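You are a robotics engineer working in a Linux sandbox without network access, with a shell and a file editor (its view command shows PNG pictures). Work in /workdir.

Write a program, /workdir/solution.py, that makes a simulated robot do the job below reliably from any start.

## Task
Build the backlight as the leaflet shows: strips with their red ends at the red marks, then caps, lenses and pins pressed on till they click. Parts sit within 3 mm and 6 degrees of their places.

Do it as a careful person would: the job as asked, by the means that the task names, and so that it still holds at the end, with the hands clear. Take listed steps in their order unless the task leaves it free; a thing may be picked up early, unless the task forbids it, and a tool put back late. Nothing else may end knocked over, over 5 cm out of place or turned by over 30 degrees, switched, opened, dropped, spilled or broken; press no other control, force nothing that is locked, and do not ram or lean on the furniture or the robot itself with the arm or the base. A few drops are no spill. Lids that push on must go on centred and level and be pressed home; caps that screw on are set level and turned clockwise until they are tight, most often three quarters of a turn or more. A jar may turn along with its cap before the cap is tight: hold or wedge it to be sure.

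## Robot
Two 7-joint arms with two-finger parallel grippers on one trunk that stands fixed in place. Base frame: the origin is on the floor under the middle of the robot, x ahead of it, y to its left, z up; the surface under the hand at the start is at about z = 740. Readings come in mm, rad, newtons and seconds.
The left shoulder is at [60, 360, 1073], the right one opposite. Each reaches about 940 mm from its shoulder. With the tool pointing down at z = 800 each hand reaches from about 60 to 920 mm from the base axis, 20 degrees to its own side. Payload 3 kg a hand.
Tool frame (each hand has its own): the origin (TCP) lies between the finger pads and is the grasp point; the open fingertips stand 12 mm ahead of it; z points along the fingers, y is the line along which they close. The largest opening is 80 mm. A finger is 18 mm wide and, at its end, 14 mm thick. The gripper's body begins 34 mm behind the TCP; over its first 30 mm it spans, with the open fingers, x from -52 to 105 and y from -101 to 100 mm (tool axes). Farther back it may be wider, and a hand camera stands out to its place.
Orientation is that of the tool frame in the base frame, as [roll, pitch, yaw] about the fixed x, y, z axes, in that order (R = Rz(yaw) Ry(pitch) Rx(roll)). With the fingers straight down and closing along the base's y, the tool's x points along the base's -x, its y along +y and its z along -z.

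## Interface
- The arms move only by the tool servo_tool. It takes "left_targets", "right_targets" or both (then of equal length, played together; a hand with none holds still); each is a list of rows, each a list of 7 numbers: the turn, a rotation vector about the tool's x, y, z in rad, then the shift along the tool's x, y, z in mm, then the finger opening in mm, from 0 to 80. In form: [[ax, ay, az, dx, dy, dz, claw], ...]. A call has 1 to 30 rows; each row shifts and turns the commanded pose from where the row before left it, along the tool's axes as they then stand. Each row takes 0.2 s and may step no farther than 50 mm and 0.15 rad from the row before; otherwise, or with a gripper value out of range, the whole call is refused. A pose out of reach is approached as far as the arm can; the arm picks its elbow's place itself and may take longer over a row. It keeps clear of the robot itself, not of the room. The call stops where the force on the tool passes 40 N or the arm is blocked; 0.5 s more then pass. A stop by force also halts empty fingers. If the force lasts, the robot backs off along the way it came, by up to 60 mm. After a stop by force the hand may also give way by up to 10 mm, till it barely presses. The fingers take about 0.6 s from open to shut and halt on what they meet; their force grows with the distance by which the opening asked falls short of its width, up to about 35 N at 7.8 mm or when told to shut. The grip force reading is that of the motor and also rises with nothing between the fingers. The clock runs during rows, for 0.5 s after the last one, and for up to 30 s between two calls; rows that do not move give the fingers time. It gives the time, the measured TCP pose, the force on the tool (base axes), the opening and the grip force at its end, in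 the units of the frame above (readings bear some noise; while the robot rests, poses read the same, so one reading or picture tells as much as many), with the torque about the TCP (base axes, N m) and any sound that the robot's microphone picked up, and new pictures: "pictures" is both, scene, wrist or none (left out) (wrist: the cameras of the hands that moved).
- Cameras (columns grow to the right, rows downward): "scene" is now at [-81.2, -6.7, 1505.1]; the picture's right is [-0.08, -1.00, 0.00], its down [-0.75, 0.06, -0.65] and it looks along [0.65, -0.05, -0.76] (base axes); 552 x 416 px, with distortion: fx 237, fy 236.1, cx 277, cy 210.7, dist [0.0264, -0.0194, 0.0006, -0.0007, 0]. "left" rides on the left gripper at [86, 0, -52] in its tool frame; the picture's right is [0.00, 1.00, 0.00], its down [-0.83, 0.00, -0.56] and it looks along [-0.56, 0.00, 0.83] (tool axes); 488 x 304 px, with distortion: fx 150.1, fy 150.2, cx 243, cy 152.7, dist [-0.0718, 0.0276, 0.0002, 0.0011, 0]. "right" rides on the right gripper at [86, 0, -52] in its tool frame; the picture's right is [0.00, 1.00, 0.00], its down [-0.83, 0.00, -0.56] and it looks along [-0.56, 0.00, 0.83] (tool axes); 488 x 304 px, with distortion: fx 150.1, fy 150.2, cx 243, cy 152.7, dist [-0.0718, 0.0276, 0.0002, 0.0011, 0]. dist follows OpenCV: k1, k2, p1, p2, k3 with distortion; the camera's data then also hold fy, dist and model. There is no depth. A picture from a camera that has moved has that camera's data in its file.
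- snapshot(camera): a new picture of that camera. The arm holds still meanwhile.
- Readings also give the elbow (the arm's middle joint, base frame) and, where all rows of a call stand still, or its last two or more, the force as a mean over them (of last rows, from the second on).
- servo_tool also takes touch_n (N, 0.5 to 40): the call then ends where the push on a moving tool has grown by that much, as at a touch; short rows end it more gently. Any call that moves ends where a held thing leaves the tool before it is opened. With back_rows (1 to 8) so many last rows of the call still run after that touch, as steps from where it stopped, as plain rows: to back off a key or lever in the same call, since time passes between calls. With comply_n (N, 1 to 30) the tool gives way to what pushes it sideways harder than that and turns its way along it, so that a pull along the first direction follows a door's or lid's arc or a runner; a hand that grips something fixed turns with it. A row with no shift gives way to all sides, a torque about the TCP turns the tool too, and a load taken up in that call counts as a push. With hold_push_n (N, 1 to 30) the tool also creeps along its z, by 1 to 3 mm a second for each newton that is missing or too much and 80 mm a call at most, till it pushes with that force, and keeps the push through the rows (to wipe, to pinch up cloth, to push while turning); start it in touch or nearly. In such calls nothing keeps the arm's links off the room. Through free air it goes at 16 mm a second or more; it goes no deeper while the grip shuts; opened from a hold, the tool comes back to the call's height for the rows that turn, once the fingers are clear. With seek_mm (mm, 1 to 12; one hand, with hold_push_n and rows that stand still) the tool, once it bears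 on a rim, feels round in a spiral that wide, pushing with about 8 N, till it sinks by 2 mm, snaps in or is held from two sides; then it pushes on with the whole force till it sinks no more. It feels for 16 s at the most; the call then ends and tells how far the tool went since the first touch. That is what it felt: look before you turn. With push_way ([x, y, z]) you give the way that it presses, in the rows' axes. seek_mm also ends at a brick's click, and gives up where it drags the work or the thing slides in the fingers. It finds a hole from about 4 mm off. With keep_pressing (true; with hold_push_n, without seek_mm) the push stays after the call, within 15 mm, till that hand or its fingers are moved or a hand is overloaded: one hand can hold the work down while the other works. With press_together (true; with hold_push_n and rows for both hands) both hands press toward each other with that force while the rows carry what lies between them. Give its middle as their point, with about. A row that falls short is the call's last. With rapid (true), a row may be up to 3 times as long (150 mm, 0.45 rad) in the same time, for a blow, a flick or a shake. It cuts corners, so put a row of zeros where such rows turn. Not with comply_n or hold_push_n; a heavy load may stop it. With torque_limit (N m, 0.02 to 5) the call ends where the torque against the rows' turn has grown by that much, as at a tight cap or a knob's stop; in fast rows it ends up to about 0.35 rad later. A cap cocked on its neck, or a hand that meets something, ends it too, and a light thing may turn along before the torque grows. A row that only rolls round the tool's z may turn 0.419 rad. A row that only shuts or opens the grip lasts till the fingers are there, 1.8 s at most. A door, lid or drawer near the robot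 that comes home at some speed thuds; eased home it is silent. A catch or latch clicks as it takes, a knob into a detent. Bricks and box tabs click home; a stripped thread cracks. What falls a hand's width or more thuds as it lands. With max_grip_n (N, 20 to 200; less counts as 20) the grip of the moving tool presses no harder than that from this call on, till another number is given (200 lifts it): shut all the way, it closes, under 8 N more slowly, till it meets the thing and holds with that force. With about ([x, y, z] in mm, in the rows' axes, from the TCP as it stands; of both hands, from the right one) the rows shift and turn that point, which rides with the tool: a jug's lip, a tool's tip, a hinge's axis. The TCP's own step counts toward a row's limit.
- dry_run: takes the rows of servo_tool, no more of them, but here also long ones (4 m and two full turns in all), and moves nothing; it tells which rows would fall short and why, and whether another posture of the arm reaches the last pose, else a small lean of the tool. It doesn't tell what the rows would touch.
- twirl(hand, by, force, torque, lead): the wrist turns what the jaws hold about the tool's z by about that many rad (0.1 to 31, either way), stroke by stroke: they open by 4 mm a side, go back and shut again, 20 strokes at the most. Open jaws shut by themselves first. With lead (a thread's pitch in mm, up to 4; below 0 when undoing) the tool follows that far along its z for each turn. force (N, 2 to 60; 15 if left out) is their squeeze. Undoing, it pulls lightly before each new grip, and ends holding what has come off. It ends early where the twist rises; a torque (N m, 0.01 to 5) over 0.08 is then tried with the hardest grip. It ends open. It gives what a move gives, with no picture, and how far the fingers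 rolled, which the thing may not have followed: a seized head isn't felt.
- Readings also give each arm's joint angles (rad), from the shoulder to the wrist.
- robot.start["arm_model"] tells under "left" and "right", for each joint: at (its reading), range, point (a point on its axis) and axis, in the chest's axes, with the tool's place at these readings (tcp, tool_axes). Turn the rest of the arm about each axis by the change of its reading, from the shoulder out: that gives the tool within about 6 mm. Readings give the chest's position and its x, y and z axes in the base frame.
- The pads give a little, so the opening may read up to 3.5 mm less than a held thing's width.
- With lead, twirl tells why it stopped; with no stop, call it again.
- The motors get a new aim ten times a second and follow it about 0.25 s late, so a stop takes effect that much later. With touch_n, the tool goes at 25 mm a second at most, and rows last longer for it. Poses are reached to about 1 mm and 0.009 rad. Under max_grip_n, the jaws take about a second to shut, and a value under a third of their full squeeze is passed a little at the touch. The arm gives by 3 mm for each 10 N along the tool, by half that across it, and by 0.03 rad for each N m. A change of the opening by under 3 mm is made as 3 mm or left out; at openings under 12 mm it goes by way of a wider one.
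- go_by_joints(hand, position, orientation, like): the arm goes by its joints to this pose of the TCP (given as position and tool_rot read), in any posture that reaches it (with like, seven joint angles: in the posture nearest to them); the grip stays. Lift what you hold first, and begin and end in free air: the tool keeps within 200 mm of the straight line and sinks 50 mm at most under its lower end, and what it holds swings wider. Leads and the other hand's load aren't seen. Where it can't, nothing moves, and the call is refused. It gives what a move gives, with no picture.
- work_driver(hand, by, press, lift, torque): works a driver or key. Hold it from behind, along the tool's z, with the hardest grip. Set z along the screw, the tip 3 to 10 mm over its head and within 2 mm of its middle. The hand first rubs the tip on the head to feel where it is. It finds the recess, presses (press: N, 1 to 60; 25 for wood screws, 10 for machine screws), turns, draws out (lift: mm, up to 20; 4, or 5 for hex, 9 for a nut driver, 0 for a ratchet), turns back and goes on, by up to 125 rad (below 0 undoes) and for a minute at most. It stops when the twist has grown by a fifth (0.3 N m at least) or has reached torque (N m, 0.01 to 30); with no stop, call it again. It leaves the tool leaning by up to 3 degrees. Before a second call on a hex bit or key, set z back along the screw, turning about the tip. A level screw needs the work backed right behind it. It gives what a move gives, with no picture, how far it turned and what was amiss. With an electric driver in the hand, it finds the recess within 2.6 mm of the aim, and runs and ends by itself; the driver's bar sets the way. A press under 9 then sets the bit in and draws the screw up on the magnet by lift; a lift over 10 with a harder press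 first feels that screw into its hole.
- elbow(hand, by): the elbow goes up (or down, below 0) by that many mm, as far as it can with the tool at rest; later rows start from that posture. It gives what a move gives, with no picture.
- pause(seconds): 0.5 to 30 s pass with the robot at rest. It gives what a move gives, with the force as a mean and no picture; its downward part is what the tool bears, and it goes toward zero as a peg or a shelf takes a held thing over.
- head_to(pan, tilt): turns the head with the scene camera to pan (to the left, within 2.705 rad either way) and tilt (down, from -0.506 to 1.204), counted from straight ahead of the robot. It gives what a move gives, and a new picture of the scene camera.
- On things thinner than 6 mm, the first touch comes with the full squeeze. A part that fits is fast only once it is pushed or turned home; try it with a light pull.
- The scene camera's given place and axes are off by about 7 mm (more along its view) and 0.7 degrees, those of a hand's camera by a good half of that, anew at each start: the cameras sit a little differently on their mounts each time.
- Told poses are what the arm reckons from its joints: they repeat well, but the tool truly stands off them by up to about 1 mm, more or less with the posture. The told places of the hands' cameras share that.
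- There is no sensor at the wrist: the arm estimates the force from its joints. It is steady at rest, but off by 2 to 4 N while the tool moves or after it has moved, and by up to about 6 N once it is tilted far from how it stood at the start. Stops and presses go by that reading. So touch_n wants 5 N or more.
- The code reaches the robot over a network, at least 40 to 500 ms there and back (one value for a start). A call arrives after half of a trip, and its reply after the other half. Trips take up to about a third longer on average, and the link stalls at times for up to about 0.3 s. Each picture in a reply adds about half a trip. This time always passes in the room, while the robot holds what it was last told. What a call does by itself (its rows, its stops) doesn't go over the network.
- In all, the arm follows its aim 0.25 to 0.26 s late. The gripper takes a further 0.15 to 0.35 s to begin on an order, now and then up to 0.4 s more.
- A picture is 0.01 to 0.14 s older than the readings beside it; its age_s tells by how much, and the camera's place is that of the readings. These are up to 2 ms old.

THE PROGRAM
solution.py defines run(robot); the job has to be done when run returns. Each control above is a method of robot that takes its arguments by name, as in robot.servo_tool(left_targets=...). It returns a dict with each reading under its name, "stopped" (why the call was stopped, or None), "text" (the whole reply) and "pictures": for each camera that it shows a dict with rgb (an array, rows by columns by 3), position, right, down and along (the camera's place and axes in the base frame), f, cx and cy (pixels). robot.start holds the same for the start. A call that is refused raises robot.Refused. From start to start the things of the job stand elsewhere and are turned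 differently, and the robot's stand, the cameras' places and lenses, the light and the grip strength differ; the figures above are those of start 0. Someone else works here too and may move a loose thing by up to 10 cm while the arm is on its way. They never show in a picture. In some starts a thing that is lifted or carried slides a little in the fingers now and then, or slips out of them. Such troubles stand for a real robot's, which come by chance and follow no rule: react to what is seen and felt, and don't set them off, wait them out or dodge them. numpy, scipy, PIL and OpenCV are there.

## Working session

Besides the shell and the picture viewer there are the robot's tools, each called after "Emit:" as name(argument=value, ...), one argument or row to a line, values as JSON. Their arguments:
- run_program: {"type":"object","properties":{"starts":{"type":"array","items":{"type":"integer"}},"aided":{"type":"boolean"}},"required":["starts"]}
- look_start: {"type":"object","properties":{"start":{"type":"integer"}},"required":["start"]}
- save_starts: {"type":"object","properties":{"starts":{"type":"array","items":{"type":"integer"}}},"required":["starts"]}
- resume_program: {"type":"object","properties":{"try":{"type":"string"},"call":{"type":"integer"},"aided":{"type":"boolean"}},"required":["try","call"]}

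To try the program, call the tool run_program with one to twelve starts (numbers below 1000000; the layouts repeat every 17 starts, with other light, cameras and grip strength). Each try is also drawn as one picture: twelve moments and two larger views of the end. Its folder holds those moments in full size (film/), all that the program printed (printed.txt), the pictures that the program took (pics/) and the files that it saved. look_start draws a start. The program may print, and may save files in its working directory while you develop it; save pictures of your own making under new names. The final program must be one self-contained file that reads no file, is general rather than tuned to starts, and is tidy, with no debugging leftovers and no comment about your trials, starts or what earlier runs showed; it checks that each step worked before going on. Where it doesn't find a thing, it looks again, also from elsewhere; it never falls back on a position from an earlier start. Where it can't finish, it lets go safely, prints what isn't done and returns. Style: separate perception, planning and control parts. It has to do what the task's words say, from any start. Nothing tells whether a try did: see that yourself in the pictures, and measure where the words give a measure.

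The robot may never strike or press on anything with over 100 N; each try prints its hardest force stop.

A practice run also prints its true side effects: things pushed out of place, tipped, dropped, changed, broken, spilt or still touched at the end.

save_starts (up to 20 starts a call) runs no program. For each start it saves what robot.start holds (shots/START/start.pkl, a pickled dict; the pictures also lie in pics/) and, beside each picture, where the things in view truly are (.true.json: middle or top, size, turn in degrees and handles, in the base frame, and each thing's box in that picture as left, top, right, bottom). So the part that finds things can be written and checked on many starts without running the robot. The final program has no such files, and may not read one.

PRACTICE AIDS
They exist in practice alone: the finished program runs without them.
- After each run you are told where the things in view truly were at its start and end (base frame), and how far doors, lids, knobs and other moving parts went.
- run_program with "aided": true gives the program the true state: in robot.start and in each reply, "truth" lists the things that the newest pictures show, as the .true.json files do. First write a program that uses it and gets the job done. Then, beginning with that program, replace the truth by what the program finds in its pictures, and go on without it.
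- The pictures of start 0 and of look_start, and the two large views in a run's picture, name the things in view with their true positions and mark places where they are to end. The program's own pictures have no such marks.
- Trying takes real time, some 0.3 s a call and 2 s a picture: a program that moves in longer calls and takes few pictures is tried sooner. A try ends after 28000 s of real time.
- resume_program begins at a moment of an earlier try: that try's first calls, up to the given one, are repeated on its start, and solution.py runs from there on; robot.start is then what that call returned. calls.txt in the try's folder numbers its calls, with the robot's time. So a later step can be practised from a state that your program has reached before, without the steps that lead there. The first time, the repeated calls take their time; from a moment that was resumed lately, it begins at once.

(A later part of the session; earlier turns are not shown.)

```bash
cd /workdir; cat src/b4_scene.py; cat src/c1_reach.py
```

```text
# =============================================================================
# Perception: what is known to be where
# =============================================================================

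class Relief:
    """The height of some things on the table, on a grid of 1 mm."""

    CORNER, SIZE = vec(100, -900), (1100, 1800)

    def __init__(self, table, pieces):
        """Each convex piece counts as high as its highest point."""
        self.table = table
        self.heights = np.full(self.SIZE[::-1], table, np.float32)
        self.widened = {}
        for points in sorted(pieces, key=lambda piece: piece[:, 2].max()):
            hull = cv2.convexHull(np.round(points[:, :2] - self.CORNER).astype(np.int32))
            cv2.fillConvexPoly(self.heights, hull, max(table, float(points[:, 2].max())))

    def under(self, points, room=0):
        """The greatest height within room of each point."""
        if room not in self.widened:
            disc = cv2.getStructuringElement(cv2.MORPH_ELLIPSE if room < 8 else cv2.MORPH_RECT, (2 * room + 1,) * 2)
            self.widened[room] = cv2.dilate(self.heights, disc)
        cells = np.clip(np.round(points[..., :2] - self.CORNER), 0, vec(*self.SIZE) - 1).astype(int)
        return self.widened[room][cells[..., 1], cells[..., 0]]

    def clears(self, points, room, headroom):
        return bool((points[:, 2] - self.under(points, room)).min() >= headroom)


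@dataclass(eq=False)
class Seat:
    """A place in the chassis for a strip (kind None) or a part: where its origin belongs."""
    kind: Kind
    point: np.ndarray
    filled: bool = False

    def __str__(self):
        return f"{self.kind.name if self.kind else 'strip'} at ({self.point[0]:.0f}, {self.point[1]:.0f})"


class Scene:
    """The things on the table as last seen, and which seats are filled."""

    def __init__(self):
        self.table = NOMINAL_TABLE
        self.furniture, self.strips, self.parts = {}, [], []
        self.bare_table = self.table_edge = self.half_turned = None
        self.seats = (
            [Seat(None, vec(0, y, LAID_STRIP_HEIGHT)) for y in RIB_ROWS]
            + [Seat(kind, vec(x, y, LAID_STRIP_HEIGHT + kind.half_height))
               for kind, xs in ((CAP, STRIP_HOLES), (LENS, DIODES)) for y in RIB_ROWS for x in xs]
            + [Seat(PIN, vec(x, y, SOCKET_HEIGHT + PIN.half_height)) for x, y in SOCKETS])

    @property
    def chassis(self):
        return self.furniture["chassis"]

    def open_seats(self, kind):
        return [seat for seat in self.seats if seat.kind is kind and not seat.filled]

    def loose(self, kind):
        return self.strips if kind is None else [part for part in self.parts if part.kind is kind]

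    def holes(self):
        """Where a pin can stand on its drum."""
        sockets = [self.chassis(seat.point) for seat in self.seats if seat.kind is PIN]
        return sockets + list(self.furniture["holder"](HOLDER_HOLES) if "holder" in self.furniture else [])

    def free_holes(self):
        return [hole for hole in self.holes() if not self.over_chassis(hole) and self.is_free(hole, PIN)]

    def is_free(self, point, kind, but=None):
        """Whether no loose part leaves too little room for one of that kind at a point."""
        return all(apart(point, part.centre) > part.kind.radius + kind.radius + 2.5
                   for part in self.parts if part is not but)

    def seat_under(self, part):
        """The open seat on which a part stands, or None."""
        return next((seat for seat in self.open_seats(part.kind)
                     if part.upright and apart(self.chassis(seat.point), part.centre) < 2.5), None)

    def forget(self, thing):
        self.strips = [strip for strip in self.strips if strip is not thing]
        self.parts = [part for part in self.parts if part is not thing]

    def pieces(self, without=None, parts=True):
        things = [(frame, PIECES[name]) for name, frame in self.furniture.items()]
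        things += [(self.chassis @ Frame(seat.point), seat.kind.pieces if seat.kind else STRIP_PIECES)
                   for seat in self.seats if seat.filled]
        things += [(strip, STRIP_PIECES) for strip in self.strips if strip is not without]
        things += [(part.frame, part.kind.pieces) for part in self.parts if parts and part is not without]
        return [frame(piece) for frame, pieces in things for piece in pieces]

    def ground(self):
        """What parts may rest on."""
        return Relief(self.table, self.pieces(parts=False))

    def survey(self, views):
        """Takes stock of everything from views that cover the table."""
        self.furniture.update(find_furniture(views, self.table))
        if "chassis" not in self.furniture:
            return
        self.strips = self.loose_strips(find_strips(views, self.table)) if self.open_seats(None) else []
        overview = Overview(views, self.table)
        green = cv2.medianBlur((overview.votes(is_table) > 0).astype(np.uint8), 7)
        inland = cv2.erode(green, np.ones((21, 21), np.uint8), borderValue=0) > 0
        self.bare_table = overview.points[::10, ::10][inland[::10, ::10]]
        self.table_edge = cv2.convexHull(overview.points[inland][:, :2].astype(np.float32))
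        unseen = [part for part in self.parts if not any(view.shows(part) for view in views)]
        self.parts = self.find_parts(views)
        self.parts += [part for part in unseen if all(apart(part.centre, other.centre) > 15 for other in self.parts)]

    def loose_strips(self, strips):
        """Leaves out the strips that have been laid."""
        for seat in self.seats:
            if seat.kind is None and seat.filled and strips:
                nearest = min(strips, key=lambda strip: self.strip_error(strip, seat))
                strips = [strip for strip in strips if strip is not nearest or self.strip_error(strip, seat) > 14]
        return strips

    def strip_error(self, strip, seat):
        """How far a strip's holes are from the feet of a seat's studs."""
        holes = np.array([(x, 0, 0) for x in STRIP_HOLES])
        return abs(strip(holes) - self.chassis(seat.point + holes)).max()

    def buried(self, strip):
        """Whether some other loose strip lies over a strip's place."""
        others = [other(piece) for other in self.strips if other is not strip for piece in STRIP_PIECES]
        face = strip(grid(np.arange(-STRIP_HALF[0], STRIP_HALF[0], 3), (-STRIP_HALF[1], 0, STRIP_HALF[1])))
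        return bool((Relief(self.table, others).under(face) > face[..., 2] + 0.5).any())

    def over_chassis(self, points, margin=0.0):
        return (abs(self.chassis.inverse()(points)[..., :2]) < vec(*CHASSIS_HALF) + margin).all(-1)

    def inland(self, point):
        """How far a point lies from the table's edge."""
        return cv2.pointPolygonTest(self.table_edge, point[:2].tolist(), True) + 40

    def spots(self, view, ground):
        """Guesses at the blue and the pale parts in one view."""
        leaflet = [self.furniture["leaflet"](piece * (1, 1.1, 1)) for piece in PIECES["leaflet"]
                   if "leaflet" in self.furniture]
        pale = [self.chassis(slab(CHASSIS_HALF, WALL_HEIGHT))] + [
            strip(slab(vec(*STRIP_HALF) + 3, PLUG_HEIGHT)) for strip in self.strips]
        rays = view.rays
        heights = self.table + vec(0.5, 5, 10, 15, 19, 25, 60, 120, 190, 250)
        samples = np.array([view.at_height(rays, height) for height in heights if height < view.camera.origin[2]])
        free = view.sees(samples[0], border=1)
        for kind, test, screens in ((CAP, is_blue, leaflet), (LENS, is_pale, leaflet + pale)):
            screened = (Relief(self.table, screens).under(samples, 2) > samples[..., 2]).any(0)
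            for ray, pixels in view.blobs(test, rays, free & ~screened):
                path = view.at_height(ray, self.table + np.arange(40.0, 3, -1)[:, None])
                centre = path[np.argmax(path[:, 2] <= ground.under(path) + 5.5)]
                area = pixels * (np.linalg.norm(centre - view.camera.origin) / view.focal[0]) ** 2
                if pixels > 3 and 35 < area < 1500 and self.inland(centre) > 5:
                    yield Part(kind, centre)

    def strays(self, view):
        """Guesses at pale parts that have fallen into the chassis, as far as a view looks down into it."""
        eye = view.camera.origin
        if not self.open_seats(CAP) and self.over_chassis(eye, eye[2] - self.table):
            for spot in self.backdrop(view).spots():
                if self.over_chassis(spot, -6) and unit(eye - spot)[2] > 0.72:
                    yield Part(LENS, spot)

    def review(self, view, centre, radius):
        """Brings the loose parts round a point up to date."""
        def covered(part):
            return apart(part.centre, centre) < radius and view.shows(part)

        found = self.find_parts([view], covered)
        self.parts = found + [part for part in self.parts if not covered(part)
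                              and not any(self.shows_same(view, new, part) for new in found)]

    def find_parts(self, views, wanted=lambda guess: True):
        """The loose parts that the views show, each as told by the view that shows it best."""
        ground = self.ground()
        guesses = [(view, guess) for view in views for guess in (*self.spots(view, ground), *self.strays(view))
                   if wanted(guess)]
        guesses.sort(key=lambda pair: np.sum((pair[0].camera.origin - pair[1].centre) ** 2 * (3, 3, 1)))
        known = [Part(seat.kind, self.chassis(seat.point)) for seat in self.seats if seat.kind and seat.filled]
        parts = []
        for view, guess in guesses:
            if not any(self.shows_same(view, guess, other) for other in known + parts):
                part = self.settle(self.identify([view], guess, 7), ground)
                if part.quality > 0.52 and not any(self.shows_same(view, part, other) for other in known + parts):
                    parts.append(part)
        return parts

    def identify(self, views, guess, scope):
        """What the views show within scope of a guess, as a sighting for each."""
        near = self.over_chassis(guess.centre, 20)
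        patches = [Patch(view, guess, scope, self.backdrop(view) if near else None) for view in views]
        return best_sightings(patches, guess)

    def backdrop(self, view):
        if view.backdrop is None:
            details = CHASSIS_DETAILS + [piece + seat.point for seat in self.seats if seat.filled
                                         for piece in (seat.kind.pieces if seat.kind else [PLUG_PIECE])]
            details += [DIODE_PIECE + seat.point - LENS.half_height * UP
                        for seat in self.open_seats(LENS) if not self.shows_filled(view, seat)]
            details += [block((STRIP_HOLES[1], STRIP_HALF[0] + 1), (y - STRIP_HALF[1], y + STRIP_HALF[1]),
                              LAID_STRIP_HEIGHT, FLOOR_HEIGHT) for y in RIB_ROWS if not self.open_seats(CAP)]
            view.backdrop = Backdrop(view, self.chassis_in(view) or self.chassis, details)
        return view.backdrop

    @staticmethod
    def shows_same(view, part, other):
        offset = np.cross(other.centre - part.centre, unit(part.centre - view.camera.origin))
        return (part.kind is CAP) == (other.kind is CAP) and np.linalg.norm(offset) < other.kind.radius + 6

    def settle(self, sightings, ground):
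        """The part that the sightings show, at the height that suits what it rests on."""
        part = sightings[0].part
        sights = [(sighting.eye, sighting.part.centre) for sighting in sightings]
        centre = triangulate(sights, part.centre[2], 5.0)
        supports = np.unique(ground.under(centre + np.vstack([ring(3, 0, 8), ring(0, 0, 1)])))
        on_its_peg = part.kind is PIN and part.upright and all(apart(hole, centre) > 7 for hole in self.holes())
        height = min(supports + (-PEG_TIP[2] if on_its_peg else part.clearance), key=lambda z: abs(z - centre[2]))
        crossing = min(a.ray @ b.ray for a in sightings for b in sightings) < np.cos(20 * DEG)
        doubt = 5.0 if crossing and abs(height - centre[2]) > 3 else 0.6
        quality = np.mean([sighting.part.quality for sighting in sightings])
        return self.as_remembered(replace(part, centre=triangulate(sights, height, doubt), quality=quality))

    def as_remembered(self, part):
        """A part on its side looks much alike from both ends, so one that was just stood there keeps its facing."""
        known = self.half_turned
        if (known and known.kind is part.kind and apart(known.centre, part.centre) < 20
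                and known.frame.axis @ part.frame.axis < -0.8):
            return replace(part, yaw=part.yaw + np.pi, tilt=np.pi - part.tilt)
        return part

    def chassis_features(self, eye):
        """The outline of all that is fixed in the chassis by now."""
        laid = [seat.point for seat in self.seats if seat.kind is None and seat.filled]
        covers = [seat for seat in self.seats if seat.kind and seat.filled]
        bare_rows = [y for y in RIB_ROWS if all(point[1] != y for point in laid)]
        strip, rim = strip_outline(), rim_outline(eye)
        steep = unit(eye - rim.points)[:, 2] > 0.5
        outline = Outline.join([chassis_outline(eye, bare_rows), rim.where(steep)]
                               + [over_the_wall(replace(strip, points=strip.points + point), eye) for point in laid])
        for seat in covers:
            outline = outline.where(np.linalg.norm((outline.points - seat.point)[:, :2], axis=1) > 7)
        drums = [Outline.silhouette([seat.kind.drum + seat.point], eye, BLUE if seat.kind is CAP else ANY, spacing=2.5)
                 for seat in covers if seat.kind is not PIN]
        return Outline.join([outline] + [over_the_wall(drum, eye) for drum in drums])

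    def agreement(self, view, chassis):
        """How well a view bears out a place of the chassis, lengthwise or crosswise, whichever is less."""
        outline = self.chassis_features(chassis.inverse()(view.camera.origin))
        visible, found, _, offsets = view.find_edges(chassis(outline.points), outline, chassis.axes, 2)
        hits, lengthwise = found & (abs(offsets) < 0.9), abs(outline.tangents[:, 0]) > 0.8
        return min(hits[some].sum() / (visible[some].sum() + 4) for some in (lengthwise, ~lengthwise))

    def chassis_in(self, view, scope=6):
        """The chassis' frame as a view shows it, or None if it is not within about scope of where it was."""
        steps = np.arange(-scope, scope + 1, 6)
        shifts = sorted(grid(steps, steps).reshape(-1, 3), key=np.linalg.norm)
        best, found = 0.42, None
        for shift in shifts:
            frame, _ = fit_level([view], self.chassis_features, self.chassis @ Frame(shift), (2, 2, 0.7, 0.01),
                                 (6, 4, 2, 2))
            agreement = self.agreement(view, frame)
            if agreement > best:
                best, found = agreement, frame
            if best > 0.55:
                break
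        return found

    def track_chassis(self, view, scope=6):
        """Follows the chassis as it creeps; returns what chassis_in does."""
        frame = self.chassis_in(view, scope)
        if frame:
            self.furniture["chassis"] = Frame.level((*frame.origin[:2], self.table), frame.yaw)
        return frame

    def shows_filled(self, view, seat):
        """Whether a seat is seen to hold its part, or None if the view can't tell."""
        if seat.kind is None:
            _, strip = fit_strip([view], self.chassis @ Frame(seat.point), (2, 2, 3, 0.02, 0.03, 0.01))
            return strip is not None and self.strip_error(strip, seat) < 3
        top = self.chassis(seat.point + seat.kind.half_height * UP)
        if not view.sees(top + ring(12, 0, 6)).all():
            return None
        if seat.kind is CAP:
            return is_blue(view.colours(top + ring(2.5, 0, 8))).mean() > 0.7
        if seat.kind is PIN:
            return is_beige(view.colours(top + ring(4.5, 0, 12))).mean() > 0.5
        return find_diode(view, self.chassis(seat.point + DIODE_IN_LENS)) is None

    @staticmethod
    def locate(view, chassis, seat):
        """Where a seat is, or None if it is covered; strips have some play, so a lens goes by its diode."""
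        diode = chassis(seat.point + DIODE_IN_LENS)
        if seat.kind is not LENS or not view.sees(diode + ring(6, 0, 8)).all():
            return chassis(seat.point)
        seen = find_diode(view, diode)
        return None if seen is None else seen - DIODE_IN_LENS


# =============================================================================
# Planning
# =============================================================================

class Reach:
    """An arm's kinematics with the elbow up, as far as planning needs them."""

    UPPER_ARM, FOREARM, FOREARM_KINK = 326.6, 392.8, 12.1 * DEG
    WRIST_TO_TCP, WRIST_OFFSET = 207.0, 88.0
    SPAN = (270.0, 711.0)
    ROLL = (-3.45, 1.88)

    def __init__(self, start, side):
        self.mirror = 1 if side == "left" else -1
        self.shoulder = vec(*start["chest position"]) + start["arm_model"][side]["point"][0]

    def outward(self, point):
        return bearing(point - self.shoulder)

    def swivel(self, tool, elbow):
        """How far the elbow has swung away from its highest place."""
        arm = unit(tool.origin - self.WRIST_TO_TCP * tool.axis - self.shoulder)
        aside = unit(np.cross(UP, arm))
        return abs(np.arctan2((elbow - self.shoulder) @ aside, (elbow - self.shoulder) @ np.cross(arm, aside)))

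    def wound(self, point, yaw):
        """The winding of a yaw that the wrist can have at that point."""
        middle = self.outward(point) + self.mirror * sum(self.ROLL) / 2
        return middle + wrap(yaw - middle)

    def within(self, pose, farthest, nearest=0.0):
        """The pose moved toward the shoulder or away from it until it lies between those radii."""
        radius = apart(pose.position, self.shoulder)
        return pose.moved((np.clip(radius, nearest, farthest) - radius) * heading(self.outward(pose.position)))

    def strain(self, pose, slack=0.0):
        """0 for an easy pose, rising toward the arm's limits, and infinite beyond them.

        The limits keep a margin, which a slack of 1 uses up.
        """
        tool = pose.frame
        flange = tool.origin - self.WRIST_TO_TCP * tool.axis - self.shoulder
        forearm = unit(flange)
        for _ in range(4):
            offset = unit(forearm - (forearm @ tool.axis) * tool.axis)
            wrist = flange - self.WRIST_OFFSET * offset
            span = np.linalg.norm(wrist)
            sag = np.arccos(np.clip((self.FOREARM ** 2 + span ** 2 - self.UPPER_ARM ** 2)
                                    / (2 * self.FOREARM * span), -1, 1))
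            pitch = np.arcsin(wrist[2] / span) - sag - self.FOREARM_KINK
            forearm = np.cos(pitch) * heading(bearing(wrist)) + np.sin(pitch) * UP
        bend = np.arccos(forearm @ tool.axis)
        twist = abs(wrap(np.arctan2(offset @ np.cross(UP, heading(bearing(wrist))), offset @ heading(bearing(wrist)))))
        winding = pose.yaw - bearing(wrist)
        roll = self.mirror * (winding + wrap(bearing(-offset @ tool.axes) - winding))
        if not (self.SPAN[0] - 10 * slack < span < self.SPAN[1] + 7 * slack
                and self.ROLL[0] - 0.15 * slack < roll < self.ROLL[1] + 0.15 * slack
                and bend > (12 - 4 * slack) * DEG and twist < (82 + 6 * slack) * DEG):
            return np.inf
        return (max(0, span - 670) / 40) ** 2 + max(0, 30 * DEG - bend) / (10 * DEG) + max(0, twist - 1.0) / 0.3
```

```bash
cd /workdir; cat src/e_job.py
```

```text
# =============================================================================
# The job
# =============================================================================

class Job:
    """Works through the leaflet's steps; after a setback it takes stock and goes on."""

    STAGES = (None, CAP, LENS, PIN)
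    PATIENCE = 11
    HOVER = 22.0
    CLOSE_LOOK = 125.0

    def __init__(self, robot):
        self.scene = Scene()
        self.arms = {side: Arm(robot, side) for side in ("left", "right")}
        self.surveys = 0
        self.attempts = []

    def build(self):
        if self.persevere(self.get_ready, lambda: all(arm.optics.calibrated for arm in self.arms.values())):
            all(self.finish_stage(kind) for kind in self.STAGES)

    def persevere(self, step, done, limit=PATIENCE):
        """Repeats a step until done() holds, taking stock after each setback; returns whether it came to hold."""
        setbacks, upset = 0, False
        for _ in range(3 * limit):
            if done() or setbacks > limit:
                break
            try:
                if upset:
                    self.take_stock()
                upset = False
                step()
            except TROUBLES as setback:
                print(f"Trying again: {setback}.")
                setbacks, upset = setbacks + 1, True
                self.get_clear()
        return done()

    def finish_stage(self, kind):
        for _ in range(3):
            while self.scene.open_seats(kind):
                count = len(self.scene.open_seats(kind))
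                if not self.persevere(lambda: self.advance(kind), lambda: len(self.scene.open_seats(kind)) < count):
                    return False
            if self.confirm(kind):
                return True
        return False

    def advance(self, kind):
        """One pick, unless a hand is loaded already, and one put."""
        if not any(arm.load for arm in self.arms.values()):
            if kind:
                self.fetch_part(kind)
            else:
                self.fetch_strip()
        for arm in self.arms.values():
            if arm.load and arm.load.part:
                (self.seat_part if arm.load.transfer.seating else self.set_down)(arm)
            elif arm.load:
                (self.lay_strip if arm.load.transfer.seating else self.rest_strip)(arm)

    # Getting about

    def plan(self, without=None):
        return Planner(self.scene, self.arms, without)

    def way(self, arm, goal):
        """A route to the goal, with the other arm out of the way."""
        for other in self.arms.values():
            if other is not arm:
                self.park(other)
        return self.route(arm, goal)

    def route(self, arm, goal):
        load = arm.load_points
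        if arm.load and not arm.load.part:
            load = np.vstack([load, load + 15 * UP])
        route = goal and self.plan().route(arm.side, goal, load)
        if not route:
            raise Setback(f"the {arm.side} arm finds no way")
        return route

    def park(self, arm):
        parking = self.plan().parking(arm.side)
        if np.linalg.norm(arm.pose.position - parking.position) > 20:
            arm.travel(self.route(arm, parking))

    def look_at(self, arm, point, distance=CLOSE_LOOK, slant=0.0, yaws=Planner.YAWS):
        _, pose = self.plan().look(arm.side, point, distance, slant, yaws)
        return arm.look(self.way(arm, pose))

    def nearest_arm(self, point):
        plan = self.plan()
        return min(self.arms.values(), key=lambda arm: plan.look(arm.side, point, self.CLOSE_LOOK)[0]
                   + apart(point, arm.reach.shoulder) / 100)

    def get_clear(self):
        """Lifts the hands out of the work."""
        for arm in self.arms.values():
            with contextlib.suppress(Setback):
                if arm.pose.position[2] < self.scene.table + 120:
                    arm.rise(45)
                    arm.move(arm.reach.within(arm.pose, 640), rest=1)

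    def wind_up(self):
        """Lets go of what is still held, clears the hands and tells what isn't done."""
        for step in (self.let_go, self.park):
            for arm in self.arms.values():
                try:
                    step(arm)
                except TROUBLES as setback:
                    print(f"While clearing up: {setback}.")
                    self.get_clear()
        undone = [str(seat) for seat in self.scene.seats if not seat.filled]
        print("Not done: " + ", ".join(undone) if undone else "The backlight is built.")

    def let_go(self, arm):
        """Puts a load back where it came from."""
        if arm.load:
            transfer = arm.load.transfer
            arm.travel(self.way(arm, transfer.pick.raised(self.HOVER)))
            arm.lower(transfer.pick, beyond=1)
            arm.release(transfer.opening)

    # Taking stock

    def overlook(self, arm):
        return [arm.look(self.way(arm, pose), claw=None if arm.load else 30)
                for pose in self.plan().stations(arm.side, self.surveys)]

    def take_stock(self):
        """Surveys the whole table, each time from other places; returns each arm's views."""
        views = {}
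        for side, arm in self.arms.items():
            views[side] = self.overlook(arm)
            if not arm.optics.calibrated:
                balance_colours(views[side], self.scene.table)
        self.surveys += 1
        self.scene.survey(views["left"] + views["right"])
        if "chassis" not in self.scene.furniture:
            raise Setback("the chassis is not in sight")
        return views

    def get_ready(self):
        """Finds everything, feels for the table's height and calibrates the hand cameras on the chassis."""
        views = self.take_stock()
        self.feel_table(self.arms["right"])
        for side in ("right", "left"):
            arm = self.arms[side]
            views[side] += [arm.look(self.way(arm, pose), claw=50) for pose in self.plan().calibration_looks(side)]
            chassis = calibrate(views[side], Frame.level((*self.scene.chassis.origin[:2], self.scene.table),
                                                         self.scene.chassis.yaw))
            if chassis is None:
                raise Setback(f"the {side} camera's views of the chassis don't agree")
        self.scene.survey(views["left"] + views["right"])

    def feel_table(self, arm):
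        touch = self.plan().probe(arm.side)
        arm.travel(self.way(arm, touch and touch.raised(25)), claw=13)
        height = arm.lower(touch, beyond=15, pace=2)
        arm.rise(30)
        if abs(height) > 14:
            raise Setback("the table is not where it was expected")
        self.scene.table += height

    def track_chassis(self, view):
        """The chassis' frame, from a view that shows much of it."""
        chassis = self.scene.track_chassis(view, 18)
        if chassis is None:
            raise Setback("the chassis is not where it was")
        return chassis

    def hover(self, arm, pose):
        """Goes to a pose over the chassis; returns the view from there and the chassis' frame as this arm sees it."""
        view = arm.look(self.way(arm, pose))
        chassis = self.scene.track_chassis(view)
        if chassis is None:
            chassis = self.track_chassis(self.look_at(arm, self.scene.chassis.origin, 200))
            view = arm.look(self.way(arm, pose))
        return view, chassis

    def confirm(self, kind):
        """Looks over the seats of one kind; those that two views show to be empty count as open again."""
        seats = [seat for seat in self.scene.seats if seat.kind is kind]
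        unseen, suspects = list(seats), []

        def look():
            again = unseen[0] in suspects
            point = self.scene.chassis(unseen[0].point * (1 if again else (0.8, 0.5, 1)))
            view = self.look_at(self.nearest_arm(point), point, 160 if again else 200)
            self.track_chassis(view)
            for seat in [seat for seat in unseen if apart(self.scene.chassis(seat.point), view.camera.origin) < 170]:
                filled = self.scene.shows_filled(view, seat)
                if filled or filled is not None and seat in suspects:
                    seat.filled = bool(filled)
                    unseen.remove(seat)
                elif filled is not None:
                    suspects.append(seat)

        self.persevere(look, lambda: not unseen, 3)
        return all(seat.filled for seat in seats)

    def tried(self, point):
        return sum(apart(point, other) < 15 for other in self.attempts)

    # Strips

    def choose_strip(self):
        """The strip to take next; what lies on top or over the chassis goes first."""
        def rank(strip):
            in_the_way = self.scene.over_chassis(strip(np.vstack(STRIP_PIECES))).any()
            return (self.tried(strip.origin) + 3 * self.scene.buried(strip) - 2 * in_the_way,
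                    apart(strip.origin, self.scene.chassis.origin))

        if not self.scene.strips:
            raise Setback("no loose strip is in sight")
        return min(self.scene.strips, key=rank)

    def inspect_strip(self, strip):
        """Replaces a strip in the scene by what close views from above and from both sides show."""
        arm, plan = self.nearest_arm(strip.origin), self.plan()
        poses = [plan.look(arm.side, strip.origin, 170, slant * DEG, strip.yaw + (turn + vec(0, -20, 20)) * DEG)[1]
                 for slant, turn in ((32, 90), (0, 90), (32, -90))]
        views = [arm.look(self.way(arm, pose)) for pose in poses if pose]
        _, seen = trace_strip(views, strip, np.arange(-80, 81, 20) * DEG)
        self.scene.forget(strip)
        self.scene.strips.append(seen or strip)
        return seen or strip

    def fetch_strip(self):
        strip = self.inspect_strip(self.choose_strip())
        transfer = self.plan(strip).strip_transfer(strip, self.attempts)
        self.attempts.append(strip.origin)
        if transfer is None:
            raise Setback("a strip can't be taken")
        self.attempts.append(transfer.pick.position)
        arm = self.arms[transfer.side]
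        view = arm.look(self.way(arm, transfer.pick.raised(30)), claw=transfer.opening)
        _, seen = fit_strip([view], strip, (3, 3, 1, 0.02, 0.01, 0.02))
        if seen is None:
            raise Setback("a strip is not where it was")
        transfer.pick = self.plan().laying(arm.side, transfer.hold, seen)
        arm.take(None, transfer)
        self.scene.forget(strip)
        self.attempts = [point for point in self.attempts if apart(point, strip.origin) > 15]

    def aim_strip(self, arm, view, place):
        """The pose that brings the strip in the hand, as a view shows it, to a place."""
        hold = strip_in_hand(view, arm.load.hold)
        if hold is None:
            raise Setback("the strip has shifted in the hand")
        arm.load.hold = hold
        return self.plan().laying(arm.side, hold, place)

    def rest_strip(self, arm):
        """Puts a strip on the rack, to be taken afresh; one that stands on its edge is tipped onto its back."""
        _, choice = self.plan().bed(arm.load.transfer, arm.load.hold)
        if choice is None:
            self.let_go(arm)
            raise Setback("there is no place for the strip")
        place, _, put = choice
        arm.travel(self.way(arm, put.raised(self.HOVER + 10)))
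        arm.lower(put, beyond=0.5)
        face = (arm.tool @ arm.load.hold).axis
        if face[2] < 0.7:
            arm.move(arm.pose.moved(-12 * heading(bearing(face))), claw=arm.opening + 14, pace=4, rest=2)
        arm.release(40)
        self.scene.strips.append(place)

    def lay_strip(self, arm):
        transfer = arm.load.transfer
        _, choice = self.plan().bed(transfer, arm.load.hold)
        transfer.seating = False
        if choice is None:
            raise Setback("no rib can be reached with the strip")
        _, seat, put = choice
        view, chassis = self.hover(arm, put.raised(50))
        view = arm.look([self.aim_strip(arm, view, chassis @ Frame(seat.point)).raised(20)])
        chassis = self.scene.track_chassis(view) or chassis
        put = self.aim_strip(arm, view, chassis @ Frame(seat.point))
        if arm.feel_in(put, ON_STUDS) is None:
            raise Setback("the strip did not go over its studs")
        arm.ease_off()
        arm.release(transfer.width + 6)
        view = self.look_at(arm, self.scene.chassis(seat.point), 170)
        seat.filled = True
        self.track_chassis(view)
        if not self.scene.shows_filled(view, seat):
            seat.filled = False
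            raise Setback("the strip does not lie flat on its rib")

    # Caps, lenses and pins

    def choose_part(self, kind):
        """The most promising part; from afar a lens and a pin may be taken for each other."""
        def doubt(part):
            return (self.tried(part.centre) + 1.5 * (part.kind is not kind) + 0.5 * (not part.upright)
                    + self.scene.over_chassis(part.centre) + 2 * (part.quality < 0.7))

        parts = [part for part in self.scene.parts if part.kind is kind
                 or CAP not in (kind, part.kind) and not self.tried(part.centre)]
        if not parts:
            raise Setback(f"no loose {kind.name} is in sight")
        return min(parts, key=lambda part: (doubt(part), apart(part.centre, self.scene.chassis.origin)))

    def examine(self, views, part):
        """Replaces a part in the scene by what these close views show."""
        self.scene.forget(part)
        ground = self.scene.ground()
        views = [view for view in views if view.overlooks(part, ground)] or views
        sightings = self.scene.identify(views, part, 6)
        best, latest = max(sighting.part.quality for sighting in sightings), sightings[-1].part.quality
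        sightings = [sighting for sighting in sightings if sighting.part.quality > max(0.35, best / 2)]
        doubtful = len(sightings) < len(views) and best < 0.8 and not self.scene.over_chassis(part.centre)
        gone = (latest < 0.1 and views[-1].sees(part.centre + ring(6, 0, 6)).all()
                and not self.scene.over_chassis(part.centre, 30))
        if not sightings or doubtful or gone:
            raise Setback(f"a {part.kind.name} is not where it was")
        part = self.scene.settle(sightings, ground)
        self.scene.parts.append(part)
        return part

    def inspect(self, arm, part):
        """Looks closely at a part and its neighbours; returns the part, or None if it is gone, and the views."""
        views = [self.look_at(arm, part.centre)]
        if self.scene.over_chassis(part.centre, 25):
            self.scene.track_chassis(views[0])
        self.scene.review(views[0], part.centre, 50)
        near = [other for other in self.scene.parts
                if (other.kind is CAP) == (part.kind is CAP) and apart(other.centre, part.centre) < 30]
        if not near:
            return None, views
        part = min(near, key=lambda other: apart(other.centre, part.centre))
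        if not (part.upright or part.inverted) or self.scene.over_chassis(part.centre):
            yaws = part.yaw + (np.pi / 2 if part.kind is PIN else 0) + vec(0, -20, 20, 180, 160, 200) * DEG
            plan = self.plan()
            pose = (plan.look(arm.side, part.centre, 110, 30 * DEG, yaws)[1]
                    or plan.look(arm.side, part.centre, 110, 30 * DEG)[1])
            if pose:
                views.append(arm.look(self.way(arm, pose)))
                part = self.examine(views, part)
        return part, views

    def fetch_part(self, kind):
        part = self.choose_part(kind)
        self.attempts.append(part.centre)
        part, views = self.inspect(self.nearest_arm(part.centre), part)
        for _ in range(3):
            if part is None or part.kind is not kind or self.press_home(part):
                return
            transfer = self.plan(part).part_transfer(part)
            if transfer is None:
                self.draw_out(part)
                return
            arm, planned = self.arms[transfer.side], part
            if views[0].optics is not arm.optics:
                views = [self.look_at(arm, part.centre)]
            hover = arm.look(self.way(arm, transfer.pick.raised(self.HOVER)), claw=transfer.opening)
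            part = self.examine(views + [hover], part)
            if (part.kind is kind and np.linalg.norm(part.centre - planned.centre) < 2
                    and part.frame.axis @ planned.frame.axis > np.cos(8 * DEG)):
                break
            views.append(hover)
        else:
            raise Setback(f"the views of a {kind.name} don't agree")
        transfer.pick = transfer.pick.moved(part.centre - planned.centre)
        arm.take(part, transfer)
        self.scene.forget(part)
        if self.scene.over_chassis(part.centre):
            self.lift_out(arm, self.scene.chassis_in(hover))
        self.attempts = [point for point in self.attempts if apart(point, part.centre) > 15]

    def lift_out(self, arm, chassis):
        """Lifts a part out of the chassis, which is light; puts it back if the chassis comes along."""
        part, transfer = arm.load.part, arm.load.transfer
        if part.kind is PIN and not self.scene.ground().clears(part.frame([SPIKE_TIP]), 1, 0):
            arm.move(arm.pose.moved(-4 * heading(part.yaw)), pace=4)
        now = self.scene.chassis_in(arm.look([arm.pose.raised(self.HOVER)]))
        if chassis and not (now and np.linalg.norm(now.origin - chassis.origin) < 5):
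            arm.lower(transfer.pick)
            arm.release(transfer.opening)
            raise Setback(f"the chassis came along with a {part.kind.name}")

    def draw_out(self, part):
        """Moves a part that the fingers can't get round."""
        drag = self.plan(part).drag(part, self.attempts)
        if drag is None:
            raise Setback(f"a {part.kind.name} can't be taken")
        arm = self.arms[drag.side]
        self.park(arm)
        arm.move(claw=drag.opening)
        arm.travel(self.way(arm, drag.start.raised(self.HOVER)))
        arm.drag(drag.start, drag.shift)
        part.centre = part.centre + 0.7 * drag.shift

    def press_home(self, part):
        """Presses a part that was left standing on its seat; returns whether it is home now."""
        seat = self.scene.seat_under(part)
        if seat is None:
            return False
        arm = self.nearest_arm(part.centre)
        put = self.plan(part).over_seat(arm.side, seat)
        _, chassis = self.hover(arm, put and put.raised(self.HOVER + 10))
        arm.clicked = False
        seat.filled = self.press_from_above(arm, part.kind, chassis(seat.point))
        if seat.filled:
            self.scene.forget(part)
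        return seat.filled

    def seat_part(self, arm):
        part, grip, transfer = arm.load.part, arm.load.hold.origin, arm.load.transfer
        _, choice = self.plan().seat(arm.side, part.kind, grip, transfer.put_lean)
        if choice is None:
            transfer.seating = False
            raise Setback(f"no seat can be reached with the {part.kind.name}")
        seat, put = choice
        transfer.seating = False
        place = self.scene.locate(*self.hover(arm, put.raised(self.HOVER)), seat)
        if place is None:
            raise Setback(f"the seat of the {seat} is covered")
        put = arm.feel_in(Pose.placing(grip, place, put.yaw, put.lean), ON_SEAT[part.kind])
        if put is None:
            raise Setback(f"the {part.kind.name} did not go onto its seat")
        arm.press(ON_SEAT[part.kind].push, put.raised(-0.8))
        arm.ease_off()
        centre = arm.tool(grip) - arm.height_over(put) * UP
        arm.release(transfer.width + 8)
        seat.filled = arm.clicked or self.press_from_above(arm, part.kind, centre)
        if not seat.filled:
            raise Setback(f"the {part.kind.name} did not click")

    def press_from_above(self, arm, kind, centre):
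        """Presses a part home with the fingertips, which stay apart for a pin's spike; returns whether it is home."""
        home = self.plan().pressing(arm.side, centre + kind.half_height * UP)
        arm.travel([home.raised(self.HOVER)], claw=8.5 if kind is PIN else 0)
        arm.lower(home)
        arm.press(45, home.raised(-3))
        all_the_way = arm.force[2] > 35 and abs(arm.height_over(home)) < 0.6
        arm.ease_off()
        arm.rise(30)
        if all_the_way and not arm.clicked:
            print(f"No click was heard, but the {kind.name} sits at its full depth.")
        return arm.clicked or all_the_way

    def set_down(self, arm):
        """Puts a part down in its new attitude, on a place that a look has shown to be free."""
        part, transfer = arm.load.part, arm.load.transfer
        _, choice = self.plan().place(arm.side, part, arm.load.hold, transfer.put_lean)
        if choice is None:
            self.let_go(arm)
            raise Setback(f"there is no place for the {part.kind.name}")
        place, put = choice
        view = self.look_at(arm, place)
        self.scene.review(view, place, 50)
        in_holder = place[2] > self.scene.table + 1
        seen = find_hole(view, place) if in_holder else place
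        if seen is None or not (in_holder or is_table(view.colours(place + ring(15, 0))).mean() > 0.7):
            raise Setback(f"the place for the {part.kind.name} is not free")
        put = put.moved(seen - place)
        arm.travel(self.way(arm, put.raised(self.HOVER)))
        if not in_holder:
            arm.lower(put, beyond=0.5)
        elif arm.feel_in(put, IN_HOLDER) is None:
            self.let_go(arm)
            raise Setback("the pin did not go into the holder")
        placed = Part.at(part.kind, arm.tool @ arm.load.hold)
        placed.centre = seen + placed.clearance * UP
        arm.release(transfer.width + 12)
        self.scene.parts.append(placed)
        self.scene.half_turned = placed if part.inverted and not placed.inverted else None


def run(robot):
    job = Job(robot)
    try:
        job.build()
    except Exception as error:
        print(f"Giving up: {error!r}.")
    job.wind_up()
```

```bash
cd /workdir; cat src/d_arm.py; diff <(cat bak/src_035/c3_planner.py) src/c3_planner.py | head -150
```

```text
# =============================================================================
# Control
# =============================================================================

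class Setback(Exception):
    """A step did not work; the job takes stock and tries again."""


# A picture that can't be made sense of counts as a setback, too.
TROUBLES = (Setback, ValueError, LookupError, cv2.error)


@dataclass(frozen=True)
class Fitting:
    """How a load is felt into its place, in tries that lie stride apart.

    It has found the way in once force has sunk it to entry above the place,
    or by give below a touch close to that.  push then presses it home.
    """
    entry: float
    force: float
    stride: float
    give: float = np.inf
    push: float = 0.0


ON_STUDS = Fitting(2.0, 9, 0.9)
IN_HOLDER = Fitting(3.3, 5, 1.4)
ON_SEAT = {CAP: Fitting(3.0, 13, 1.2, push=27), LENS: Fitting(2.2, 13, 1.2, push=27),
           PIN: Fitting(4.8, 14, 1.2, give=0.45, push=21)}


@dataclass
class Load:
    """What a hand holds: a strip (part None) or a part, with its frame in the tool's."""
    part: Part
    hold: Frame
    transfer: Transfer

    @property
    def points(self):
        return self.hold(np.vstack(self.part.kind.pieces if self.part else STRIP_PIECES))


class Arm:
    """One arm: turns routes of poses into rows and keeps its latest readings."""

    LONGEST_ROW = 47.0
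    WIDEST_TURN = 0.14
    SETTLING_ROWS = 3
    PRESS_STEP, GIVE_SIDEWAYS, OUTWARD_CREEP = 2.0, 0.08, 0.08
    SEARCH = ((0, 0), (1, 0), (-1, 0), (0, 1), (0, -1), (2, 0), (-2, 0), (1, 1), (-1, -1), (1, -1), (-1, 1))

    def __init__(self, robot, side):
        self.robot, self.side = robot, side
        self.optics, self.reach = Optics(), Reach(robot.start, side)
        self.reading = robot.start
        self.claw = min(self.opening, 80.0)
        self.load = None
        self.clicked = False
        self._start_afresh()

    @property
    def tool(self):
        turn = Rotation.from_euler("xyz", self.reading[f"{self.side}_tool_rot"])
        return Frame(self.reading[f"{self.side}_position"], turn.as_matrix())

    @property
    def opening(self):
        return float(self.reading[f"{self.side}_opening"])

    @property
    def force(self):
        return vec(*self.reading[f"{self.side}_contact_force"])

    @property
    def stands(self):
        """Where the tool is, as against where it was sent."""
        return Pose.near(self.tool, self.pose.yaw)

    @property
    def load_points(self):
        return self.load.points if self.load else np.zeros((0, 3))

    def _start_afresh(self):
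        """After a stop, the next rows start from where the tool stands."""
        self.aim = self.tool
        roll = self.reach.mirror * self.reading[f"{self.side}_joint angles"][6]
        self.pose = Pose.near(self.aim, self.reach.outward(self.aim.origin) + roll)

    def _order(self, control, **arguments):
        try:
            self.reading = control(**arguments)
        except self.robot.Refused as refusal:
            self._start_afresh()
            raise Setback(f"an order to the {self.side} arm was refused: {refusal}") from refusal

    def move(self, *route, claw=None, pace=LONGEST_ROW, rest=0, pictures=None, **options):
        """Follows the route and then rests for some rows; returns why it stopped, or None."""
        self.claw = self.claw if claw is None else float(np.clip(claw, 0, 80))
        steps, here = [], self.pose
        for goal in route:
            if not np.allclose([*goal.position, goal.yaw, goal.lean], [*here.position, here.yaw, here.lean],
                               rtol=0, atol=1e-4):
                steps += here.steps_to(goal, pace, self.WIDEST_TURN)
                here = goal
        steps += [None] * max(rest, not steps)
        for first in range(0, len(steps), 30):
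            rows = []
            for pose in steps[first:first + 30]:
                row = Frame() if pose is None else self.aim.inverse() @ pose.frame
                rows.append([*Rotation.from_matrix(row.axes).as_rotvec().tolist(), *row.origin.tolist(), self.claw])
                if pose is not None:
                    self.aim, self.pose = pose.frame, pose
            if pictures and first + 30 >= len(steps):
                options["pictures"] = pictures
            self._order(self.robot.servo_tool, **{f"{self.side}_targets": rows}, **options)
            stopped = self.reading["stopped"] or ("out of reach" if "out of reach" in self.reading["text"] else None)
            heard = str(self.reading.get("heard"))
            self.clicked = (self.clicked or "snap" in heard or "click" in heard) and "pop" not in heard
            if stopped:
                self._start_afresh()
            if self.load and self.opening < 3:
                self.load = None
                raise Setback(f"the {self.side} hand lost its load")
            if stopped:
                return stopped
        return None

    def travel(self, route, **options):
        """Follows a route through free air and makes sure that the tool has arrived."""
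        for _ in range(3):
            if len(route) > 1 and self.reach.swivel(self.tool, self.reading[f"{self.side}_elbow"]) > 25 * DEG:
                self._order(self.robot.elbow, hand=self.side, by=300)
            stopped = self.move(*route, rest=self.SETTLING_ROWS, **options)
            if stopped and stopped != "out of reach":
                raise Setback(f"the {self.side} arm stopped on its way: {stopped}")
            miss = route[-1].frame.inverse() @ self.tool
            if np.linalg.norm(miss.origin) < 2.5 and Rotation.from_matrix(miss.axes).magnitude() < 0.025:
                return
            if np.linalg.norm(miss.origin) > 25:
                break
            self.move(rest=self.SETTLING_ROWS)
            self._start_afresh()
            route = route[-1:]
        raise Setback(f"the {self.side} arm did not arrive")

    def look(self, route, **options):
        """Follows a route and returns the hand camera's view from its end."""
        self.travel(route, pictures="wrist", **options)
        pictures = self.reading["pictures"]
        if self.side not in pictures:
            pictures = self.robot.snapshot(camera=self.side)["pictures"]
        return View(pictures[self.side], self.optics, self.tool, self.opening, self.load_points)

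    def rise(self, height):
        """Goes straight up, out of any touch."""
        self.move(self.pose.raised(height), pace=20, rest=self.SETTLING_ROWS)
        self._start_afresh()

    def lower(self, goal, beyond=0.0, pace=4.0):
        """Goes down to the goal, or that far beyond it, unless it touches first.

        The way is corrected by what the tool now stands off its aim, and ends
        in a straight descent.  Returns how far above the goal the tool ends.
        """
        stands = self.stands
        aim = Pose(goal.position + self.pose.position - stands.position,
                   goal.yaw + self.pose.yaw - stands.yaw, goal.lean + self.pose.lean - stands.lean)
        above = aim.raised(0.7 * max(0.0, self.pose.position[2] - aim.position[2]))
        stopped = self.move(above, aim.raised(-beyond), pace=pace, rest=1, touch_n=6)
        # The force reading drifts while the tool moves, so an early stop is tried once more.
        if stopped and self.height_over(goal) > 3:
            self.move(self.pose.raised(-self.height_over(goal) - beyond), pace=0.75 * pace, rest=1, touch_n=6)
        return self.height_over(goal)

    def height_over(self, pose):
        return self.tool.origin[2] - pose.position[2]

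    def take(self, part, transfer):
        """From above the pick, goes down and shuts the fingers on a part or a strip."""
        if self.lower(transfer.pick, transfer.spare) > 2:
            raise Setback("the fingers met something on their way down")
        hold = Frame(self.tool.inverse()(transfer.pick.position) * (1, 0, 1)) @ transfer.hold
        self.move(claw=0, rest=2)
        widest = transfer.width if part else 2 * STRIP_HALF[1]
        if not (transfer.width - 4.5 if transfer.seating else 3) < self.opening < widest + 1:
            self.release(transfer.opening)
            raise Setback("the fingers did not find what was seen")
        self.load = Load(part, hold, transfer)

    def release(self, opening):
        self.load = None
        self.move(claw=opening, rest=1)
        self.rise(30)

    def press(self, force, floor):
        """From a touch, presses straight down until it clicks, the push has that force or the tool is at floor.

        The arm tends outward as it presses, so it is held back and gives way to what it feels from the side.
        """
        inward = -self.OUTWARD_CREEP * heading(self.reach.outward(self.pose.position))
        for _ in range(14):
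            if self.clicked or self.force[2] >= force or self.height_over(floor) < 0:
                return
            aside = self.GIVE_SIDEWAYS * self.force * (1, 1, 0)
            if self.move(self.pose.moved(self.PRESS_STEP * (inward - UP) + aside)):
                return

    def ease_off(self):
        """Takes back the push."""
        self.move(self.stands, pace=8, rest=1)

    def drag(self, start, shift):
        """From above start, sets a fingertip on a part and draws it along."""
        self.lower(start, beyond=4)
        self.move(self.pose.moved(shift), pace=4, rest=1, hold_push_n=6, push_way=(-UP @ self.aim.axes).tolist())
        self.rise(30)

    def feel_in(self, put, fitting):
        """Sets the load down at put and round about it; returns the pose at which it went in, or None."""
        self.clicked = False
        for x, y in self.SEARCH:
            goal = put.moved(fitting.stride * rotation(0, 0, put.yaw) @ vec(x, y, 0))
            touch = min(self.lower(goal, beyond=1), fitting.entry + 2)
            sunk = goal.raised(max(fitting.entry, touch - fitting.give))
            self.press(fitting.force, sunk)
            if self.clicked or self.height_over(sunk) < 0:
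                return goal
            self.ease_off()
            self.rise(6)
        return None
147,148c147,152
<     def _strip_grips():
<         """The cost of each way of holding a strip, with its frame in the tool's, its width and the bite it lacks."""
---
>     def _strip_grips(strip):
>         """The cost of each way of holding a strip, with its frame in the tool's and the bite that it lacks.
> 
>         The last item tells whether the strip is held squarely enough to go over its studs.
>         """
>         roll = np.clip(np.arctan2(strip.axes[2, 1], strip.axes[2, 2]), -80 * DEG, 80 * DEG)
151c155,158
<             if across:
---
>             rolled = Frame(axes=rotation(roll if across else 0, 0, 0))
>             edge, plug = (rolled([(0, -y, z), (0, y, z)])[:, 2].min()
>                           for y, z in ((STRIP_HALF[1], 0), (PLUG_HALF_WIDTH, PLUG_HEIGHT)))
>             if across and abs(roll) < 22 * DEG:
153c160
<                     tool = Pose(vec(offset, 0, 7.5 + spare), turn, lean)
---
>                     tool = Pose(vec(offset, 0, edge + 7.5 + spare), turn, lean)
155,176c162,186
<                            tool.frame.inverse(), 2 * STRIP_HALF[1], spare)
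<             for spare in (0, 2):
<                 tool = Pose.placing(FINGER_TIP * UP, vec(PLUG[0], 0, 1 + spare + FINGER_HALF_WIDTH * abs(np.sin(lean))),
<                                     turn, lean)
<                 yield (abs(lean) * 14 + 6 + spare, tool.frame.inverse(),
<                        2 * PLUG_HALF_WIDTH if across else PLUG_SPAN[1] - PLUG_SPAN[0], spare)
< 
<     def strip_transfer(self, strip):
<         """The best way to take a strip, by its edges or its plug, that is to be laid on a bare rib, or None."""
<         def further_cost(choice):
<             side, hold, width, opening, _ = choice
<             effort = self._effort(side, self.laying(side, hold, strip), opening, width)
<             return effort + self.rib(side, hold, width)[0] if np.isfinite(effort) else effort
< 
<         _, choice = cheapest([(cost + gap_cost, (side, hold, width, width + 2 * gap, spare))
<                               for side in self.arms for cost, hold, width, spare in self._strip_grips()
<                               for gap_cost, gap in ((0, 7), (2, 3.5))], further_cost)
<         if choice is None:
<             return None
<         side, hold, width, opening, spare = choice
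<         pick = self.laying(side, hold, strip)
<         return Transfer(side, pick, hold, width, opening, pick.lean, spare=spare)
---
>                            tool.frame.inverse() @ rolled, spare, abs(roll) < 9 * DEG)
>             for spare in (0, 2, 4):
>                 tip = plug - PLUG_HEIGHT + 1 + spare + FINGER_HALF_WIDTH * abs(np.sin(lean))
>                 tool = Pose.placing(FINGER_TIP * UP, vec(PLUG[0], 0, tip), turn, lean)
>                 yield abs(lean) * 14 + 3 + spare ** 2 / 2, tool.frame.inverse() @ rolled, spare, False
> 
>     def strip_transfer(self, strip, tried):
>         """The best way to take a strip to a bare rib, or else to the rack, where it will lie flat, or None."""
>         def further_cost(transfer):
>             effort = self._effort(transfer.side, transfer.pick, transfer.opening, transfer.width)
>             return effort + self.bed(transfer, transfer.hold)[0] if np.isfinite(effort) else effort
> 
>         detour_cost = 2 if any(apart(strip.origin, point) < 15 for point in tried) else 20
>         candidates = []
>         for cost, hold, spare, square in self._strip_grips(strip):
>             x, y, z = hold(STRIP_POINTS).T
>             y = y[(abs(x) < FINGER_HALF_WIDTH) & (z < FINGER_TIP + 0.5) & (abs(y) < 25)]
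>             hold, width = Frame((0, -(y.min() + y.max()) / 2, 0)) @ hold, round(np.ptp(y))
>             for side in self.arms:
>                 pick = self.laying(side, hold, strip)
>                 repeats = sum(apart(pick.position, point) < 8 for point in tried)
>                 candidates += [(cost + 3 * repeats + gap_cost + detour_cost * (not seating),
>                                 Transfer(side, pick, hold, width, width + 2 * gap, pick.lean, seating, spare))
>                                for gap_cost, gap in ((0, 7), (2, 3.5)) for seating in {square, False}]
>         return cheapest(candidates, further_cost)[1]
185,186c195,196
<     def rib(self, side, hold, width):
<         """The cost of the best bare rib for a strip held like that, and its seat with the tool's pose.
---
>     def bed(self, transfer, hold):
>         """The cost of the best place for a strip held like that, and that place, its seat and the tool's pose.
190,197c200,215
<         chassis, rack = self.scene.chassis, self.scene.furniture.get("rack", self.scene.chassis)
<         face = grid(np.arange(-STRIP_HALF[0], STRIP_HALF[0], 3), (-STRIP_HALF[1] - 2, STRIP_HALF[1] + 2), 0)
<         seats = sorted((seat for seat in self.scene.open_seats(None)
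<                         if self.relief.clears(chassis(seat.point + face.reshape(-1, 3)), 0, 1)),
<                        key=lambda seat: -apart(chassis(seat.point), rack.origin))
<         candidates = [(0.5 * rank, (seat, self.laying(side, hold, chassis @ Frame(seat.point))))
<                       for rank, seat in enumerate(seats)]
<         return cheapest(candidates, lambda pair: 1.5 * self._effort(side, pair[1], width + 6, width))
---
>         chassis, rack = self.scene.chassis, self.scene.furniture.get("rack")
>         if transfer.seating:
>             places = sorted(((chassis @ Frame(seat.point), seat) for seat in self.scene.open_seats(None)),
>                             key=lambda pair: -apart(pair[0].origin, (rack or chassis).origin))
>         else:
>             places = [(way @ Frame((0, y, RACK_HEIGHT + STRIP_THICKNESS)), None)
>                       for y in RACK_ROWS for way in (both_ways(rack) if rack else ())]
>         face = grid(np.arange(-STRIP_HALF[0], STRIP_HALF[0], 3), (-STRIP_HALF[1] - 2, 0, STRIP_HALF[1] + 2))
>         free = [(place, seat) for place, seat in places if self.relief.clears(place(face.reshape(-1, 3)), 0, 1)]
>         candidates = []
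>         for rank, (place, seat) in enumerate(free):
>             put = self.laying(transfer.side, hold, place)
>             put = put.raised(STRIP_HALF[1] * abs((put.frame @ hold).axes[2, 1]) * (seat is None))
>             candidates.append((0.5 * rank if seat else 0.2 * abs(put.yaw - transfer.pick.yaw), (place, seat, put)))
>         return cheapest(candidates,
>                         lambda choice: 1.5 * self._effort(transfer.side, choice[2], transfer.width + 6, transfer.width))
```

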